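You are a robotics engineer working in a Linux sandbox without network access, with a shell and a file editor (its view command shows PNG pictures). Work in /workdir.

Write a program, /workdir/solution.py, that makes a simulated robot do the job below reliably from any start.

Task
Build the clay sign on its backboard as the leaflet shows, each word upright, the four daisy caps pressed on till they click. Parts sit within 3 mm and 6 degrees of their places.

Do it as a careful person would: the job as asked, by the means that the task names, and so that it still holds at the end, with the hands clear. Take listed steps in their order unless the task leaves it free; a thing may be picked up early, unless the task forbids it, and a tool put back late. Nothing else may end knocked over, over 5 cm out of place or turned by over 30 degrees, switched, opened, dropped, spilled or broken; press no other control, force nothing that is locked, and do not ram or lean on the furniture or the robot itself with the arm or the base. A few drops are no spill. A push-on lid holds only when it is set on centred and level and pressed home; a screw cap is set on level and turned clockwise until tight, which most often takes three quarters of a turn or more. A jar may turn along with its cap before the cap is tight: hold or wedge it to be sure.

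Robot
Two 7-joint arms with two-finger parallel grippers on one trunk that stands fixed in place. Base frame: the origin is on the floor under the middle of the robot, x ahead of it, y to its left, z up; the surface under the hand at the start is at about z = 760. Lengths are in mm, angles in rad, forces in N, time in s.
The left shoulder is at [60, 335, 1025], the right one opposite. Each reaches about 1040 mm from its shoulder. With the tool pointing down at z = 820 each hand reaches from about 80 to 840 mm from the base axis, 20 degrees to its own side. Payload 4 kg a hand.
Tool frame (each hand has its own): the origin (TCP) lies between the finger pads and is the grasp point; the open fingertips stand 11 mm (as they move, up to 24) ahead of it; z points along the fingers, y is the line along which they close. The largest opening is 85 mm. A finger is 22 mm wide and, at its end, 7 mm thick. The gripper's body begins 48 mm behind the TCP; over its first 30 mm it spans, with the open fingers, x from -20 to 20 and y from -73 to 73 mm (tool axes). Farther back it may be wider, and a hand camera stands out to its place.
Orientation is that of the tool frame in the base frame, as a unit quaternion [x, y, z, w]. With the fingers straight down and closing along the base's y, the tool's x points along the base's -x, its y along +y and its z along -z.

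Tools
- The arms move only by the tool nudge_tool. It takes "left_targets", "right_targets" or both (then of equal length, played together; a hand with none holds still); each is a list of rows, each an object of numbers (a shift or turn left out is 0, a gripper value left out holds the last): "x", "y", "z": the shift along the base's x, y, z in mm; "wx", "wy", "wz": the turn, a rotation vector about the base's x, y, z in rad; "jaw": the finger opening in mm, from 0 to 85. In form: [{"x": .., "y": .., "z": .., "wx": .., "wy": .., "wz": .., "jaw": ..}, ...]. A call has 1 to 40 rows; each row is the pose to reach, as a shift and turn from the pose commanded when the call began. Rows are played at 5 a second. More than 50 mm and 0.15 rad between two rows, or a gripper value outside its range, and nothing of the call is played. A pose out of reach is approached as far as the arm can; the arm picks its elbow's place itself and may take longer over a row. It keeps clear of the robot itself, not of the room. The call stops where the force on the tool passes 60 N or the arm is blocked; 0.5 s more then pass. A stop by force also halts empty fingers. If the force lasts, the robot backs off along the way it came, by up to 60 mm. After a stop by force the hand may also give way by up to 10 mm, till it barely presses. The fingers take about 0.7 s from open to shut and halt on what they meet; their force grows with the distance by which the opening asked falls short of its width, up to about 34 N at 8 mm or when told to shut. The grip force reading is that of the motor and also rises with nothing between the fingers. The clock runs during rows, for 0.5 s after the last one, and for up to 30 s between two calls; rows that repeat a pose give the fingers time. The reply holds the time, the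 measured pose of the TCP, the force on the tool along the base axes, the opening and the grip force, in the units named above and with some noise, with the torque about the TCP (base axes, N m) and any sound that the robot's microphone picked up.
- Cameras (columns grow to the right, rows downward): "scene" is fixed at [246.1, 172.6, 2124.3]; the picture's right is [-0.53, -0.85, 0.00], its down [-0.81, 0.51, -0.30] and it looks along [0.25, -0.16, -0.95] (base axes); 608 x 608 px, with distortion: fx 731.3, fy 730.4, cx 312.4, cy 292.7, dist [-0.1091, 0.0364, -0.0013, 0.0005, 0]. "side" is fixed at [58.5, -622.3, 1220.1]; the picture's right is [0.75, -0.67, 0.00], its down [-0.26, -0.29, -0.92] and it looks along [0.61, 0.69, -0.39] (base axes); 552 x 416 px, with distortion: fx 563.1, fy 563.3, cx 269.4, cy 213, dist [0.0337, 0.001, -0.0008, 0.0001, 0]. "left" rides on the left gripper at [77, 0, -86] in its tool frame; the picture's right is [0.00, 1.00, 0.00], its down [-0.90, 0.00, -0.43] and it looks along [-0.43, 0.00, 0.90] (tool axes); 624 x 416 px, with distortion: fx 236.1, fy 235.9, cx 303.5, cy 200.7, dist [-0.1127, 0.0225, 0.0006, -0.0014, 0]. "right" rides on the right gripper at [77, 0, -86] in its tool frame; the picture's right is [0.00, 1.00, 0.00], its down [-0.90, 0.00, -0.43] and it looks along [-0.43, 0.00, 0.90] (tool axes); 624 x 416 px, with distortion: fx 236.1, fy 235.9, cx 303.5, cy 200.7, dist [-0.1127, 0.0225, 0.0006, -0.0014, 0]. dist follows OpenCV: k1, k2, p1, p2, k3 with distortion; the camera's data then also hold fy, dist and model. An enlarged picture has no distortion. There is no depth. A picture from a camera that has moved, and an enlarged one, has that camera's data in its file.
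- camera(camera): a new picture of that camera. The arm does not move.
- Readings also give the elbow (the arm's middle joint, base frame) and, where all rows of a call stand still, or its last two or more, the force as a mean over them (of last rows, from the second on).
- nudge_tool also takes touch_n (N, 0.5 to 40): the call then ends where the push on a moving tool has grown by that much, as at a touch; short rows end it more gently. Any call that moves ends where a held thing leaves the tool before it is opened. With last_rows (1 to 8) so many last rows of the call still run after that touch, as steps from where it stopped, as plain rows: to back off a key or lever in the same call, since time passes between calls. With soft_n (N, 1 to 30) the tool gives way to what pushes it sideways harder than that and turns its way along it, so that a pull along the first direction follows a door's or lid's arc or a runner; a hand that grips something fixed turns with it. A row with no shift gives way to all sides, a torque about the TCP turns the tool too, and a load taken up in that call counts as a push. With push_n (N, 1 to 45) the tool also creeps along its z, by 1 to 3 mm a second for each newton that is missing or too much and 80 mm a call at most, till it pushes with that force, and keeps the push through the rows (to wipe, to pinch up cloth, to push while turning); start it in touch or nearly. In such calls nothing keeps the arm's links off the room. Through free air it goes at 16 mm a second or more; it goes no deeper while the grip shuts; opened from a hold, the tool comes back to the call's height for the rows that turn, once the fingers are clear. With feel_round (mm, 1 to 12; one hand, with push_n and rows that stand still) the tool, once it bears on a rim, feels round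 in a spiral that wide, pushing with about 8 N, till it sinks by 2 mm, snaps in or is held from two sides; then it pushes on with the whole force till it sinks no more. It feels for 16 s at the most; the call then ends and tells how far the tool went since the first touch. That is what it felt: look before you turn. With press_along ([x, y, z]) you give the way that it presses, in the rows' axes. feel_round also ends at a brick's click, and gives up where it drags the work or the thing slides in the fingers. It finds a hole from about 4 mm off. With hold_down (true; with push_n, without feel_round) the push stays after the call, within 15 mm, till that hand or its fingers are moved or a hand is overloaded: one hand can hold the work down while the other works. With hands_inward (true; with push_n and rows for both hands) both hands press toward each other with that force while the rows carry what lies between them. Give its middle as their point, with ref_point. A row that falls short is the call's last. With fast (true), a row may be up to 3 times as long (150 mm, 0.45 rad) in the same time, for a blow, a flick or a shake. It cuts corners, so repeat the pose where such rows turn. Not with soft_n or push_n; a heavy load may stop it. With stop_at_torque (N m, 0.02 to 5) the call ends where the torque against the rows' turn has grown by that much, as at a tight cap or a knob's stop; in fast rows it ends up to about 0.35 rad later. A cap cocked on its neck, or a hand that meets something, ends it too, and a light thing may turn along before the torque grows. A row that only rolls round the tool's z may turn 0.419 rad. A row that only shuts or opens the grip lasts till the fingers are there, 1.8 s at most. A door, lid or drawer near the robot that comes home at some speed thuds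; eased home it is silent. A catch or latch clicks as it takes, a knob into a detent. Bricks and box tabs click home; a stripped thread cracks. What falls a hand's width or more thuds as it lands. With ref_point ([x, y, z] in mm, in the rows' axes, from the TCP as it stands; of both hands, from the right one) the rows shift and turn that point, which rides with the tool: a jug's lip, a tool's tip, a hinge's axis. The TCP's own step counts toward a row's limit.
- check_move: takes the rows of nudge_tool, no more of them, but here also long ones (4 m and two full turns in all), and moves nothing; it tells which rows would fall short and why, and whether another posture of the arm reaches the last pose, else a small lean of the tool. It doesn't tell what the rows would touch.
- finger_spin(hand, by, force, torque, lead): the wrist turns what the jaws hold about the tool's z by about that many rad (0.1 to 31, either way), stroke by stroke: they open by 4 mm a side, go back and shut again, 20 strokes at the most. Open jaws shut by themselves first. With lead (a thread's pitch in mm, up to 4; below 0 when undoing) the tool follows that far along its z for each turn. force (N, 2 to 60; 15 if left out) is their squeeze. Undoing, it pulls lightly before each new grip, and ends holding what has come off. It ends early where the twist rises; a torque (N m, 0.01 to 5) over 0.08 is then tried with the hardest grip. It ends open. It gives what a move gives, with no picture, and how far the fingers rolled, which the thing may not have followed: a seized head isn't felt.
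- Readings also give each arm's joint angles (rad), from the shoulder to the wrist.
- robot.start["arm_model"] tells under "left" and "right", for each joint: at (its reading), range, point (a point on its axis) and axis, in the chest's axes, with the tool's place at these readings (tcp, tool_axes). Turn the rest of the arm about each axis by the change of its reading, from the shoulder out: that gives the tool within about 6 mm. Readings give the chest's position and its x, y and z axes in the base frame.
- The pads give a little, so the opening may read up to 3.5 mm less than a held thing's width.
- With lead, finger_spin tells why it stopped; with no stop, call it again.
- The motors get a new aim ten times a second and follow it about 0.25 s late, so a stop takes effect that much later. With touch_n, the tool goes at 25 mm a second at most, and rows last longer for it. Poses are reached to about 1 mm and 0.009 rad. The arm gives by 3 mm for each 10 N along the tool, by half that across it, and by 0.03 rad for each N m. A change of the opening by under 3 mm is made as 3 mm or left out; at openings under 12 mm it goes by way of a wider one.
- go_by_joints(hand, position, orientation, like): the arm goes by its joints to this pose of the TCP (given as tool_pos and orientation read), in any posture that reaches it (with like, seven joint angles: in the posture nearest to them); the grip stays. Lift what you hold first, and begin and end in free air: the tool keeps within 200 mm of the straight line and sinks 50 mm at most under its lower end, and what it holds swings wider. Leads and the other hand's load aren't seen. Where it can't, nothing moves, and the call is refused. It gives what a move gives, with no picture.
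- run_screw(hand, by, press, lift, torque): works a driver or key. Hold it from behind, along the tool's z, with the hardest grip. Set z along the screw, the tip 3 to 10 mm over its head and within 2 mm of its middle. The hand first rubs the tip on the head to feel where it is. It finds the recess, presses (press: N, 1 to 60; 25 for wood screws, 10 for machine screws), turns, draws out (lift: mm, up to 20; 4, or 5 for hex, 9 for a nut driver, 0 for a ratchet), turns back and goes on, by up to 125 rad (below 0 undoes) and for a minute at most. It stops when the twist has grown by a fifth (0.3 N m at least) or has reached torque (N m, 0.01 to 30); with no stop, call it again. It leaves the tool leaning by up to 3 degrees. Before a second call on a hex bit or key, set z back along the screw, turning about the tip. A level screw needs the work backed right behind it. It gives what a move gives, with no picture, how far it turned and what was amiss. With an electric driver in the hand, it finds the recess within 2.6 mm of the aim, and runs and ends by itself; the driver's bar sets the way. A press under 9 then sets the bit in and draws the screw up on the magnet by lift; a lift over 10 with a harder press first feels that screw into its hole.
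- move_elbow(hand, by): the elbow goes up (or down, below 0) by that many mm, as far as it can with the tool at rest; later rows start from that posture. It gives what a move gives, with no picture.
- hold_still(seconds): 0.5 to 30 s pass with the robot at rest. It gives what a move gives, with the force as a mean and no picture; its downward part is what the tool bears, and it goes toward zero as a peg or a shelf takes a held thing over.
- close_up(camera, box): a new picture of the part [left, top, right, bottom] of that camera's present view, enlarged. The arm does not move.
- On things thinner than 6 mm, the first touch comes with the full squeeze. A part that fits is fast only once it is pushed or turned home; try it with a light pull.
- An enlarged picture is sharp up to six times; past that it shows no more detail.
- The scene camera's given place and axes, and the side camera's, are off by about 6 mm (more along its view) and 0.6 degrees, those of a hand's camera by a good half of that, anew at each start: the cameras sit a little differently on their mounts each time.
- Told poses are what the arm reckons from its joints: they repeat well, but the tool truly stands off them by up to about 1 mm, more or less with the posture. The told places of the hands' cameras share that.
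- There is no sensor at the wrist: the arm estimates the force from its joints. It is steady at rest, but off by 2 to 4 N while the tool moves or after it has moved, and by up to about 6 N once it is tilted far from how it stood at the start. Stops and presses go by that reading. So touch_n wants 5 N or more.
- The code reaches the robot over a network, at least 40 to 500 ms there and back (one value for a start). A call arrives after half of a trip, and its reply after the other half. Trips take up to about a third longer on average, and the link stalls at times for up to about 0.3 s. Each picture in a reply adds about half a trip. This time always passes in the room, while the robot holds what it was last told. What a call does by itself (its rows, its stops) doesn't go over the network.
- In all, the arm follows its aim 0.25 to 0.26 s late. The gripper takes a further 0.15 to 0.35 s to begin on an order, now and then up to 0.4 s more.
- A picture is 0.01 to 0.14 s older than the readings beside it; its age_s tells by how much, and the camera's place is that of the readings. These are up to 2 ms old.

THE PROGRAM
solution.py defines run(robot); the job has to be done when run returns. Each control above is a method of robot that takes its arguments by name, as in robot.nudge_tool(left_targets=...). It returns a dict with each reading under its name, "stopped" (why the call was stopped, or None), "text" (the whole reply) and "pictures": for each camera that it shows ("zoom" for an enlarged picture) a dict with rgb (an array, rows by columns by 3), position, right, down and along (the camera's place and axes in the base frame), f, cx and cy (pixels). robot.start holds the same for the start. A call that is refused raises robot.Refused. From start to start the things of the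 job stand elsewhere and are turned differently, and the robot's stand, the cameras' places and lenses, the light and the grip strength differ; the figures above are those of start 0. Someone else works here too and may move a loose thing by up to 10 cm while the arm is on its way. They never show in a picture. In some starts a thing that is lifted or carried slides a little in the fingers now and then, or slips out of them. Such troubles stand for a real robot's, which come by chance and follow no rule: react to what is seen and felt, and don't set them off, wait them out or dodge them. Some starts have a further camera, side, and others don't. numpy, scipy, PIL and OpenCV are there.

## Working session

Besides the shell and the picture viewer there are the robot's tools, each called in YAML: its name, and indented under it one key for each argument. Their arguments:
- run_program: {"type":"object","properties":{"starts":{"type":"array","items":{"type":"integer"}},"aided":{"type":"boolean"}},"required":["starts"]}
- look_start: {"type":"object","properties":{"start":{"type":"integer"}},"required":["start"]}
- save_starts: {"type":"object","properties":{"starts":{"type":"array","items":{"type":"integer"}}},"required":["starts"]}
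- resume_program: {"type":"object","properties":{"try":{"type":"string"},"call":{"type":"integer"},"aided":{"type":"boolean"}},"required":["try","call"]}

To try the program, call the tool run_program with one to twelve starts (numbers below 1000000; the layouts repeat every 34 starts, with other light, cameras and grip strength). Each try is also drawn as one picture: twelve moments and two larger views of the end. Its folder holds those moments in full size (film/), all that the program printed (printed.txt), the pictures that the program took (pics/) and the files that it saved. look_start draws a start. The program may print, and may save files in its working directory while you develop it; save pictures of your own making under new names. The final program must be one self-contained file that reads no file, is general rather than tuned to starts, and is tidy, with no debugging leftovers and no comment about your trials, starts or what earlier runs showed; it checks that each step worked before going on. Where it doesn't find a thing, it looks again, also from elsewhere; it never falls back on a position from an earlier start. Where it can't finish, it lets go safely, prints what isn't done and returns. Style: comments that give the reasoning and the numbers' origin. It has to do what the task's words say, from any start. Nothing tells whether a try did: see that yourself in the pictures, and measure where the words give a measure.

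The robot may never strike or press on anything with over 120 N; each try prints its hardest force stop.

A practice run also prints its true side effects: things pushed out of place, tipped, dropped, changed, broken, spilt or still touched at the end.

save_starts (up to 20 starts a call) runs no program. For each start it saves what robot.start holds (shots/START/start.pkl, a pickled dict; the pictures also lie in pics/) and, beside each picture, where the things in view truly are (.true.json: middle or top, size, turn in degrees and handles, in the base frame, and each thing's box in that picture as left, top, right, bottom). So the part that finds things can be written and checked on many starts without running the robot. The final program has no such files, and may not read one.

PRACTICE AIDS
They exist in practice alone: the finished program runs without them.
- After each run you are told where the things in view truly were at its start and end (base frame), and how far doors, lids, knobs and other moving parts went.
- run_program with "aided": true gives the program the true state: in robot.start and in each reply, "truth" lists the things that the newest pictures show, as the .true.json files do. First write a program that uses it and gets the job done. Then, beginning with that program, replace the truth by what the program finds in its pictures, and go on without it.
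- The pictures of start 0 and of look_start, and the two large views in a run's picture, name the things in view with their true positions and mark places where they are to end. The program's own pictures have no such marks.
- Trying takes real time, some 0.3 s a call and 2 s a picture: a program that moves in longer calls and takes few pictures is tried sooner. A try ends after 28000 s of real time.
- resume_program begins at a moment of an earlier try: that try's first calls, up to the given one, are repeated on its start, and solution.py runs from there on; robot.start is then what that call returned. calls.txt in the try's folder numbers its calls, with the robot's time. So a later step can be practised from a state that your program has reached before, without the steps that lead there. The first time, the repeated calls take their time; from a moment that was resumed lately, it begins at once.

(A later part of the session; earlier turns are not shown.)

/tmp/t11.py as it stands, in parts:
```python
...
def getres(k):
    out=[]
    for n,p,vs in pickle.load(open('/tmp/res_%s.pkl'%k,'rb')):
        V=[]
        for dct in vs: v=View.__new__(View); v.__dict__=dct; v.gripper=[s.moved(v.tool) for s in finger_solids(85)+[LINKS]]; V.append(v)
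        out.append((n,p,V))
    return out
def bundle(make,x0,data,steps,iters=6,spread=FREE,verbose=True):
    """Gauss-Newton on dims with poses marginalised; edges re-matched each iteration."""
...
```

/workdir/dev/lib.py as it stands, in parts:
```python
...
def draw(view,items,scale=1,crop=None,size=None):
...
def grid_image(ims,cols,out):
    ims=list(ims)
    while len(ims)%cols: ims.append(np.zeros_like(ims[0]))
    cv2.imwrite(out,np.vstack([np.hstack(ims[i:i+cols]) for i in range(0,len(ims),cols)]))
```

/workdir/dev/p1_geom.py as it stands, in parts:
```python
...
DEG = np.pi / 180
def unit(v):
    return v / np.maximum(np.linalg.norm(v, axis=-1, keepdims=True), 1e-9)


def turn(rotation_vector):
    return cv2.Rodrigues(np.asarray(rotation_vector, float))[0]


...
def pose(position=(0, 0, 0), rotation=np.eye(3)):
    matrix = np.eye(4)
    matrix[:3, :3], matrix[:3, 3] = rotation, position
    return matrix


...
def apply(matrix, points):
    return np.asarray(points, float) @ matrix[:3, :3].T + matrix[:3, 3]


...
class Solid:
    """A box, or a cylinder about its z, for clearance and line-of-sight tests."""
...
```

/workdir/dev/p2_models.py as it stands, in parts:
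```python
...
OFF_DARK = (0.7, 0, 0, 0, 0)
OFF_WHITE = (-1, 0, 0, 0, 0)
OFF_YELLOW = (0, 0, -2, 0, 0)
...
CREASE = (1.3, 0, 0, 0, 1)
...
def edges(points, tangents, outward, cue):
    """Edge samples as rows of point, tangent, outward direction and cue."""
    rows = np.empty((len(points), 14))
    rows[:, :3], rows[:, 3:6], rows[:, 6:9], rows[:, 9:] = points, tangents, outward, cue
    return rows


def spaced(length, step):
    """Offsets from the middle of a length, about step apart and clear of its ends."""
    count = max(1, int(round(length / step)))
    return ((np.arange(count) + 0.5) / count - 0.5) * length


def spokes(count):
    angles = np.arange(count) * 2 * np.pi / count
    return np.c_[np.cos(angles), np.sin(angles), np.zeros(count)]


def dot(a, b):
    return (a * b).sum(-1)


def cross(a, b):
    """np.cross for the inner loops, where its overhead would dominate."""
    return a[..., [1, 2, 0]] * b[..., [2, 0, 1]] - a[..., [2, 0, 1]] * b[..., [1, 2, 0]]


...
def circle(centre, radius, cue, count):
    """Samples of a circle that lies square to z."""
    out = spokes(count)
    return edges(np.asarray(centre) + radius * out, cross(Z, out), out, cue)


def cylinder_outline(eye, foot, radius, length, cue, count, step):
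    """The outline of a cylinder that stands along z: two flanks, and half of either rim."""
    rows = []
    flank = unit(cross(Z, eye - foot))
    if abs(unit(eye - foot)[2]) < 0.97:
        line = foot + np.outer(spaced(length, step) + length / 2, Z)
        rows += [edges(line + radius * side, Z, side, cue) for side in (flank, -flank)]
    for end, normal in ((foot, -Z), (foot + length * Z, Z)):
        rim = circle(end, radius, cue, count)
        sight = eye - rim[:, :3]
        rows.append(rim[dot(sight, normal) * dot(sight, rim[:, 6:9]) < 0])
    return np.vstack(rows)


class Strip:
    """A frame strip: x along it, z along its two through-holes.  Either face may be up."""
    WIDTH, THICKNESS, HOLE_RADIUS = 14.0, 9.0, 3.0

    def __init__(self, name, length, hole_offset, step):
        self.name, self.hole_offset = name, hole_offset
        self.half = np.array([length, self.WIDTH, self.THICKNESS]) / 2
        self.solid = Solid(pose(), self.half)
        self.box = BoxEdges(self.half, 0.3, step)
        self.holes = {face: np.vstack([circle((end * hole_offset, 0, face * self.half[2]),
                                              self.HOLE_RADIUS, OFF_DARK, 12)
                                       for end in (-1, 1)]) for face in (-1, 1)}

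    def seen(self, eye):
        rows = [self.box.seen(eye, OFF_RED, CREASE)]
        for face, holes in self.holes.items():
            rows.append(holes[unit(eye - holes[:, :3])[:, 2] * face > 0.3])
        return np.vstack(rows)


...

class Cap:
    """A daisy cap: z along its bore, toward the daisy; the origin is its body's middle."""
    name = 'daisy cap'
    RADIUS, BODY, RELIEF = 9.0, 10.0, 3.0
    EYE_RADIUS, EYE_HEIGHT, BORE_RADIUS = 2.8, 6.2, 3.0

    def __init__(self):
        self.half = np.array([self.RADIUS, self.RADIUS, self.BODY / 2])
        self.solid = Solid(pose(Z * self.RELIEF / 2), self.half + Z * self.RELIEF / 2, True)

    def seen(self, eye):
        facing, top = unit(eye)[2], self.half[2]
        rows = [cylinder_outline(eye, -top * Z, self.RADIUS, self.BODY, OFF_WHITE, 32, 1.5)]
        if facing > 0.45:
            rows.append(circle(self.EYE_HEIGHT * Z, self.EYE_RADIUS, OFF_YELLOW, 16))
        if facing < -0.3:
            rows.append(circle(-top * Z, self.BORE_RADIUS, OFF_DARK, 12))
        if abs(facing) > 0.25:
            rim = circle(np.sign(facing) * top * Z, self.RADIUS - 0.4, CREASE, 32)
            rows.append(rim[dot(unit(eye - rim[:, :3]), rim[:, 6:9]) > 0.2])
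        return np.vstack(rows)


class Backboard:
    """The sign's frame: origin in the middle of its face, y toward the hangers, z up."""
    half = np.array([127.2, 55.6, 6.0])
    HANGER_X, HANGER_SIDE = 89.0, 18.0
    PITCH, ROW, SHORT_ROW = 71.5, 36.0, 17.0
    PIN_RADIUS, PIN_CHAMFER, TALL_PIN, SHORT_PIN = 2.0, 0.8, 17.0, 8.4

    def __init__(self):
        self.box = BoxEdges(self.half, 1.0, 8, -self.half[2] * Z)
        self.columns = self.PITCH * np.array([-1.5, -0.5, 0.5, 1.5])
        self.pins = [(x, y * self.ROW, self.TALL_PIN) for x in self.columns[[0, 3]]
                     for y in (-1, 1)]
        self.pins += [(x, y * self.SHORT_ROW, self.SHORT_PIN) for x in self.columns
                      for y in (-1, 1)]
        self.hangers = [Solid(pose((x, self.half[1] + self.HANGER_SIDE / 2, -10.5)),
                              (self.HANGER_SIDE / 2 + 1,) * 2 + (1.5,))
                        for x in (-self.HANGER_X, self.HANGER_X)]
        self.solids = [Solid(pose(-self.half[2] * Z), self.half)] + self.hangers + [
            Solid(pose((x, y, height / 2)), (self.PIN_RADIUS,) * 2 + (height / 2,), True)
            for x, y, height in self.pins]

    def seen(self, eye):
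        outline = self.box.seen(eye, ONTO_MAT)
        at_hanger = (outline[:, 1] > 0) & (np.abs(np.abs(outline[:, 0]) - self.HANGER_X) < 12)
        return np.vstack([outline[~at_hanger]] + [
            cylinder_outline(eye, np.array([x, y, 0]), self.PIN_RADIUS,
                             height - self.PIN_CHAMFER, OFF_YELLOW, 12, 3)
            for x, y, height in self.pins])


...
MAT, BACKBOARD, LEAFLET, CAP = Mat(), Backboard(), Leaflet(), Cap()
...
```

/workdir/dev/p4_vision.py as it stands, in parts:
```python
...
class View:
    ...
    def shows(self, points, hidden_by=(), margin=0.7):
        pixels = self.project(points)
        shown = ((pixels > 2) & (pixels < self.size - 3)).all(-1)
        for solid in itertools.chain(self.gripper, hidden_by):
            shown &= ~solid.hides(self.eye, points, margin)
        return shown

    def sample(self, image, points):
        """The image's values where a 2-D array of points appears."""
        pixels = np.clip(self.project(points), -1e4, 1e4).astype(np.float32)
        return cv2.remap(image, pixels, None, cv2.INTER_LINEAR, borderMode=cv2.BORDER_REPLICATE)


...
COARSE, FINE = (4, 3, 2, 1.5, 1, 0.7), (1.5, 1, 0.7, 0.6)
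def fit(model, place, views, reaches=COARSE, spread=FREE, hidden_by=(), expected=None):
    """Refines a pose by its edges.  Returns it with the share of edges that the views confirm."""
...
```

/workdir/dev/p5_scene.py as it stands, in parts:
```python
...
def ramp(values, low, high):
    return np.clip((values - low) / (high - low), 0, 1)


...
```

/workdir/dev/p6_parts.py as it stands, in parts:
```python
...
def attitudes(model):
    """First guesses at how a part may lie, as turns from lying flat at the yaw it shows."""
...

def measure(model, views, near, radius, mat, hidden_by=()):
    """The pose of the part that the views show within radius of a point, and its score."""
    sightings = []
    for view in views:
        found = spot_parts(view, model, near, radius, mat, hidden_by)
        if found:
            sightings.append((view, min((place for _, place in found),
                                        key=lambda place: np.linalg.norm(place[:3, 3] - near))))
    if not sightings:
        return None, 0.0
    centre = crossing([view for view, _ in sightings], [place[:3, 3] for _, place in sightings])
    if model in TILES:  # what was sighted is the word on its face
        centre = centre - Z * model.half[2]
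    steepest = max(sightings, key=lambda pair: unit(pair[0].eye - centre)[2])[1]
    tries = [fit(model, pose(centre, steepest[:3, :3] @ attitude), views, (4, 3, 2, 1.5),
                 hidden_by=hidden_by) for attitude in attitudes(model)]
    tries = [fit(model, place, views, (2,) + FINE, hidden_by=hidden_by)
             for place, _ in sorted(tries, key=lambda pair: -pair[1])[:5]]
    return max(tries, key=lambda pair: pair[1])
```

```bash
cd /workdir && python3 - <<'E'
p='dev/p2_models.py'; s=open(p).read()
old=s[s.index("def cylinder_outline("):s.index("class Strip:")]
new='''class Turned:
    """The outline of a convex body turned about z, from its (radius, height) corners upward."""

    def __init__(self, profile, cue, count, step):
        profile = np.array(profile, float)
        run = np.diff(profile, axis=0)
        normals = np.vstack([(0, -1), unit(run[:, ::-1] * (1, -1)), (0, 1)])
        normals = normals[:, None, :1] * spokes(count) + normals[:, None, 1:] * Z
        self.below, self.above = normals[:-1].reshape(-1, 3), normals[1:].reshape(-1, 3)
        self.rims = np.vstack([circle(height * Z, radius, cue, count)
                               for radius, height in profile])
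        self.rims[:, 6:9] = unit(self.below + self.above)
        self.cue, self.radius = cue, profile[:, 0].max()
        low, high = profile[profile[:, 0] == self.radius, 1]
        self.axis = np.outer(spaced(high - low, step) + (low + high) / 2, Z)

    def seen(self, eye):
        sight = eye - self.rims[:, :3]
        rows = [self.rims[dot(sight, self.below) * dot(sight, self.above) < 0]]
        if abs(unit(eye)[2]) < 0.97:
            flank = unit(cross(Z, eye))
            rows += [edges(self.axis + self.radius * side, Z, side, self.cue)
                     for side in (flank, -flank)]
        return np.vstack(rows)


'''
s=s.replace(old,new)
old=s[s.index("class Cap:"):s.index("class Backboard:")]
new='''class Cap:
    """A daisy cap: z along its bore, toward the daisy; the origin is its body's middle."""
    name = 'daisy cap'
    RADIUS, BODY, RELIEF, CHAMFER = 9.0, 10.0, 3.0, 0.7
    PETALS = (6.8, 6.6)  # the radius and height of the ring of petals, where it stands out most
    EYE_RADIUS, EYE_HEIGHT, BORE_RADIUS, BORE_DEPTH = 2.8, 6.4, 2.5, 0.6

    def __init__(self):
        self.half = np.array([self.RADIUS, self.RADIUS, self.BODY / 2])
        self.solid = Solid(pose(Z * self.RELIEF / 2), self.half + Z * self.RELIEF / 2, True)
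        top, face = self.half[2], self.RADIUS - self.CHAMFER
        self.outline = Turned([(face, -top), (self.RADIUS, self.CHAMFER - top),
                               (self.RADIUS, top), self.PETALS], OFF_WHITE, 32, 1.5)
        self.daisy_eye = circle(self.EYE_HEIGHT * Z, self.EYE_RADIUS, OFF_YELLOW, 20)
        self.bore = circle((self.BORE_DEPTH - top) * Z, self.BORE_RADIUS, OFF_GREY, 16)
        self.rims = {1: circle(top * Z, self.RADIUS, CREASE, 32),
                     -1: circle((self.CHAMFER / 2 - top) * Z, (face + self.RADIUS) / 2, CREASE, 32)}

    def seen(self, eye):
        facing = unit(eye)[2]
        rows = [self.outline.seen(eye)]
        if facing > 0.3:
            rows.append(self.daisy_eye)
        if facing < -0.35:
            rows.append(self.bore)
        if abs(facing) > 0.2:
            rim = self.rims[np.sign(facing)]
            rows.append(rim[dot(unit(eye - rim[:, :3]), rim[:, 6:9]) > 0.2])
        return np.vstack(rows)


'''
s=s.replace(old,new)
s=s.replace("OFF_WHITE = (-1","OFF_GREY = (0.7, 0, 1.5, 0, 0)  # darker, but not yellow\nOFF_WHITE = (-1")
s=s.replace('''        return np.vstack([outline[~at_hanger]] + [
            cylinder_outline(eye, np.array([x, y, 0]), self.PIN_RADIUS,
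                             height - self.PIN_CHAMFER, OFF_YELLOW, 12, 3)
            for x, y, height in self.pins])
''','''        rows = [outline[~at_hanger]]
        for x, y, height in self.pins:
            rows.append(self.pin_outlines[height].seen(eye - (x, y, 0)))
            rows[-1][:, :2] += x, y
        return np.vstack(rows)
''')
s=s.replace('''        self.hangers = [Solid''','''        self.pin_outlines = {height: Turned([(self.PIN_RADIUS, 0),
                                             (self.PIN_RADIUS, height - self.PIN_CHAMFER)],
                                            OFF_YELLOW, 12, 3)
                             for height in (self.TALL_PIN, self.SHORT_PIN)}
        self.hangers = [Solid''')
open(p,'w').write(s)
E
python3 /tmp/t10.py dais | cut -c1-120
cat > /tmp/t13.py <<'E'
exec(open('/tmp/t11.py').read().split("if __name__")[0])
data=[(p,v) for n,p,v in getres('dais')]
def mk(x):
    C=Cap; C.RADIUS,C.BODY,C.CHAMFER=x[:3]; C.PETALS=tuple(x[3:5]); C.EYE_RADIUS,C.EYE_HEIGHT,C.BORE_RADIUS,C.BORE_DEPTH=x[5:9]
    return Cap()
x,ps=bundle(mk,[9,10,.7,6.8,6.6,2.8,6.4,2.5,.6],data,[1]*9,iters=10)
print(np.round([(p[2,3],np.arccos(p[2,2])/DEG) for p in ps],1).tolist())
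M=mk(x); grid_image([draw(v,[(M,p)],crop=(p[:3,3],15),size=200) for p,(_,vs) in zip(ps,data) for v in vs][:18],9,'/tmp/a.png')
E
python3 /tmp/t13.py
```

```text
006_start1/sh (844.0, -190.0, 769.0) dai err [ 0.93 -0.74 -1.43] tilt 153.2/150 score 0.81 [0.78 0.79 0.83] 0.2s
006_start18/s (667.0, -354.0, 769.0) dai err [-0.87 -1.05 -1.47] tilt 83.6/90 score 0.75 [0.71 0.79 0.73] 0.2s
007_start33/s (827.0, -138.0, 770.0) dai err [0.69 0.41 0.44] tilt 155.7/34 score 0.62 [0.63 0.61 0.71] 0.2s
008_start0/sh (796.0, -229.0, 766.0) dai err [ 0.61  0.15 -0.63] tilt 177.0/180 score 0.87 [0.86 0.9  0.86] 0.2s
008_start28/s (728.0, -295.0, 770.0) dai err [ 1.13 -0.91  0.81] tilt 29.4/29 score 0.80 [0.64 0.96 0.84] 0.2s
008_start31/s (553.0, -272.0, 766.0) dai err [ 0.28 -0.54 -1.32] tilt 178.4/180 score 0.86 [0.84 0.85 0.87] 0.2s
008_start31/s (333.0, 4.0, 766.0) dai err [ 0.72 -0.45 -1.21] tilt 179.0/180 score 0.85 [0.83 0.84 0.87] 0.2s
008_start31/s (503.0, -267.0, 766.0) dai err [ 0.69 -0.68 -1.4 ] tilt 177.8/180 score 0.85 [0.81 0.88 0.86] 0.3s
[ 9.1  10.42  0.03  7.43  6.69  2.8   7.42  2.72  0.12] +- [0.02 0.09 0.08 0.28 0.14 0.06 0.14 0.03 0.08] score 0.895
[[768.3, 150.3], [766.9, 86.5], [771.4, 153.6], [766.1, 179.5], [768.9, 27.7], [765.6, 179.8], [765.7, 179.6], [765.5, 179.8]]
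```

View /tmp/a.png

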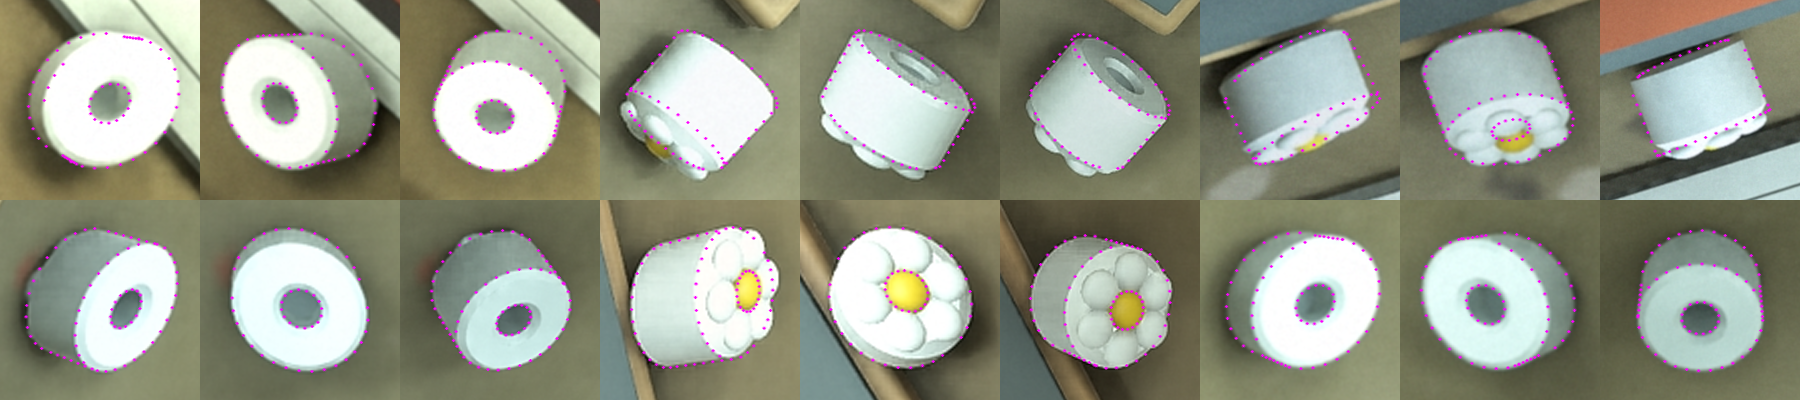

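```bash
cd /workdir && python3 - <<'E'
p='dev/p6_parts.py'; s=open(p).read()
old=s[s.index("    tries = [fit(model, pose(centre"):]
new='''    tries = [fit(model, pose(centre, steepest[:3, :3] @ attitude), views, (4, 3, 2, 1.5),
                 hidden_by=hidden_by) for attitude in attitudes(model)]
    places = [place for place, _ in sorted(tries, key=lambda pair: -pair[1])[:5]]
    if model is CAP:  # its outline is much the same either way up, so the colour decides
        places = [place if daisy_evidence(place, views) > 0
                  else place @ pose(rotation=turn(X * np.pi)) for place in places]
    return max((fit(model, place, views, (2, 1.5) + FINE, hidden_by=hidden_by)
                for place in places), key=lambda pair: pair[1])
'''
s=s.replace(old,new)
s=s.replace('''def measure(''','''def daisy_evidence(place, views):
    """Above zero if the views show the daisy's yellow eye at the pose's upper end, or show the
    lower end without it; below zero the other way round."""
    evidence = 0.0
    for view, end in itertools.product(views, (-1, 1)):
        spot = apply(place, [radius * spokes(8) + end * height * Z
                             for radius in (0.5, 2) for height in (6, 8)])
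        facing = end * unit(view.eye - place[:3, 3]) @ place[:3, 2]
        if facing > -0.2 and view.shows(spot).all():
            yellow = ramp(view.sample(view.channels, spot)[..., 2].max() - view.cover[2], 0.2, 0.35)
            evidence += end * (yellow - (1 - yellow) * ramp(facing, 0.1, 0.4))
    return evidence


def measure(''')
open(p,'w').write(s)
E
python3 /tmp/t10.py dais | cut -c1-120; python3 /tmp/t13.py
```

```text
006_start1/sh (844.0, -190.0, 769.0) dai err [ 0.92 -0.75 -1.43] tilt 153.3/150 score 0.81 [0.79 0.8  0.84] 0.2s
006_start18/s (667.0, -354.0, 769.0) dai err [-0.85 -0.83 -1.56] tilt 85.6/90 score 0.73 [0.69 0.78 0.71] 0.2s
007_start33/s (827.0, -138.0, 770.0) dai err [1.51 0.56 3.02] tilt 21.9/34 score 0.57 [0.47 0.54 0.76] 0.2s
008_start0/sh (796.0, -229.0, 766.0) dai err [ 0.61  0.16 -0.65] tilt 177.1/180 score 0.88 [0.86 0.91 0.87] 0.2s
008_start28/s (728.0, -295.0, 770.0) dai err [ 1.13 -0.9   0.82] tilt 29.4/29 score 0.80 [0.64 0.96 0.83] 0.3s
008_start31/s (553.0, -272.0, 766.0) dai err [ 0.26 -0.54 -1.33] tilt 178.5/180 score 0.86 [0.85 0.86 0.88] 0.2s
008_start31/s (333.0, 4.0, 766.0) dai err [ 0.72 -0.45 -1.2 ] tilt 179.0/180 score 0.85 [0.84 0.84 0.87] 0.2s
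008_start31/s (503.0, -267.0, 766.0) dai err [ 0.66 -0.64 -1.46] tilt 178.2/180 score 0.86 [0.82 0.89 0.86] 0.2sTraceback (most recent call last):
  File "/tmp/t13.py", line 6, in <module>
    x,ps=bundle(mk,[9,10,.7,6.8,6.6,2.8,6.4,2.5,.6],data,[1]*9,iters=10)
         ~~~~~~^^^^^^^^^^^^^^^^^^^^^^^^^^^^^^^^^^^^^^^^^^^^^^^^^^^^^^^^^
  File "<string>", line 14, in bundle
  File "/tmp/t13.py", line 5, in mk
    return Cap()
  File "/workdir/dev/p2_models.py", line 184, in __init__
    self.outline = Turned([(face, -top), (self.RADIUS, self.CHAMFER - top),
                   ~~~~~~^^^^^^^^^^^^^^^^^^^^^^^^^^^^^^^^^^^^^^^^^^^^^^^^^^
                           (self.RADIUS, top), self.PETALS], OFF_WHITE, 32, 1.5)
                           ^^^^^^^^^^^^^^^^^^^^^^^^^^^^^^^^^^^^^^^^^^^^^^^^^^^^^
  File "/workdir/dev/p2_models.py", line 95, in __init__
    low, high = profile[profile[:, 0] == self.radius, 1]
    ^^^^^^^^^
ValueError: not enough values to unpack (expected 2, got 1)
```

View /tmp/a.png

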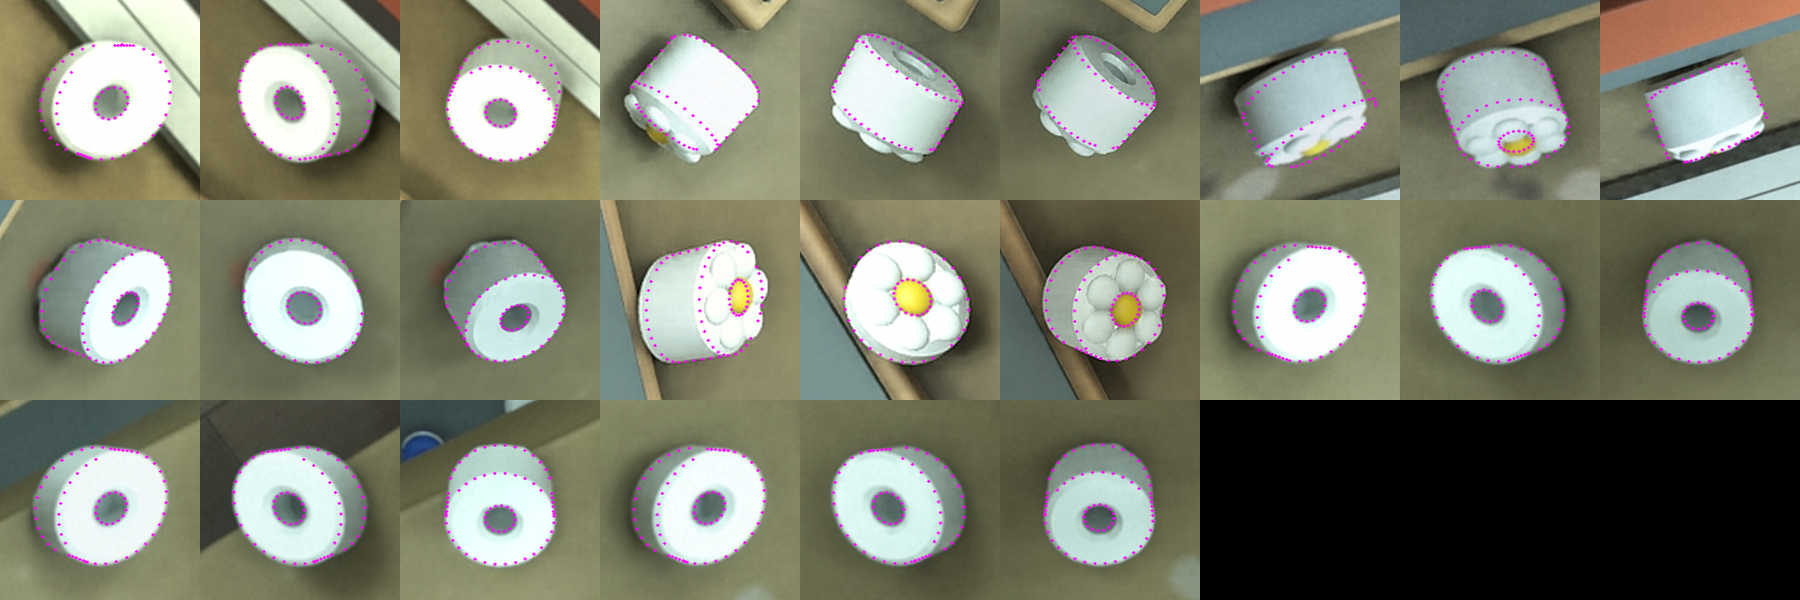

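```bash
cd /workdir && sed -i 's/RADIUS, BODY, RELIEF, CHAMFER = 9.0, 10.0, 3.0, 0.7/RADIUS, BODY, RELIEF, CHAMFER = 9.0, 11.0, 2.0, 0.5/; s/PETALS = (6.8, 6.6)/PETALS = (7.2, 6.9)/; s/= 2.8, 6.4, 2.5, 0.6/= 2.8, 6.6, 2.6, 0.5/' dev/p2_models.py && python3 /tmp/t10.py dais | cut -c1-120; sed -i 's/\[9,10,.7,6.8,6.6,2.8,6.4,2.5,.6\],data,\[1\]\*9/[9,11,.5,7.2,6.9,2.8,6.6,2.6,.5],data,[1,1,.02,.3,1,1,1,1,1]/' /tmp/t13.py; python3 /tmp/t13.py
```

```text
006_start1/sh (844.0, -190.0, 769.0) dai err [ 0.98 -0.8  -1.47] tilt 152.5/150 score 0.86 [0.82 0.86 0.89] 0.3s
006_start18/s (667.0, -354.0, 769.0) dai err [-0.71 -0.54 -1.96] tilt 87.0/90 score 0.85 [0.81 0.87 0.86] 0.2s
007_start33/s (827.0, -138.0, 770.0) dai err [1.09 0.45 2.08] tilt 29.9/34 score 0.72 [0.62 0.73 0.77] 0.2s
008_start0/sh (796.0, -229.0, 766.0) dai err [ 0.63  0.13 -0.73] tilt 177.6/180 score 0.95 [0.94 0.95 0.95] 0.2s
008_start28/s (728.0, -295.0, 770.0) dai err [ 0.73 -0.92  0.04] tilt 29.3/29 score 0.84 [0.71 0.97 0.89] 0.2s
008_start31/s (553.0, -272.0, 766.0) dai err [ 0.31 -0.56 -1.21] tilt 178.1/180 score 0.91 [0.88 0.9  0.95] 0.2s
008_start31/s (333.0, 4.0, 766.0) dai err [ 0.78 -0.49 -1.13] tilt 178.7/180 score 0.91 [0.88 0.9  0.94] 0.2s
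008_start31/s (503.0, -267.0, 766.0) dai err [ 0.68 -0.68 -1.36] tilt 178.2/180 score 0.91 [0.88 0.93 0.92] 0.2s
[ 9.16 10.46  0.48  7.2   7.45  2.77  7.62  2.71  0.24] +- [0.01 0.08 0.02 0.18 0.1  0.05 0.1  0.03 0.08] score 0.904
[[768.4, 151.3], [767.0, 86.6], [770.6, 31.7], [766.3, 178.6], [768.7, 28.2], [765.8, 179.1], [765.9, 179.6], [765.7, 179.1]]
```

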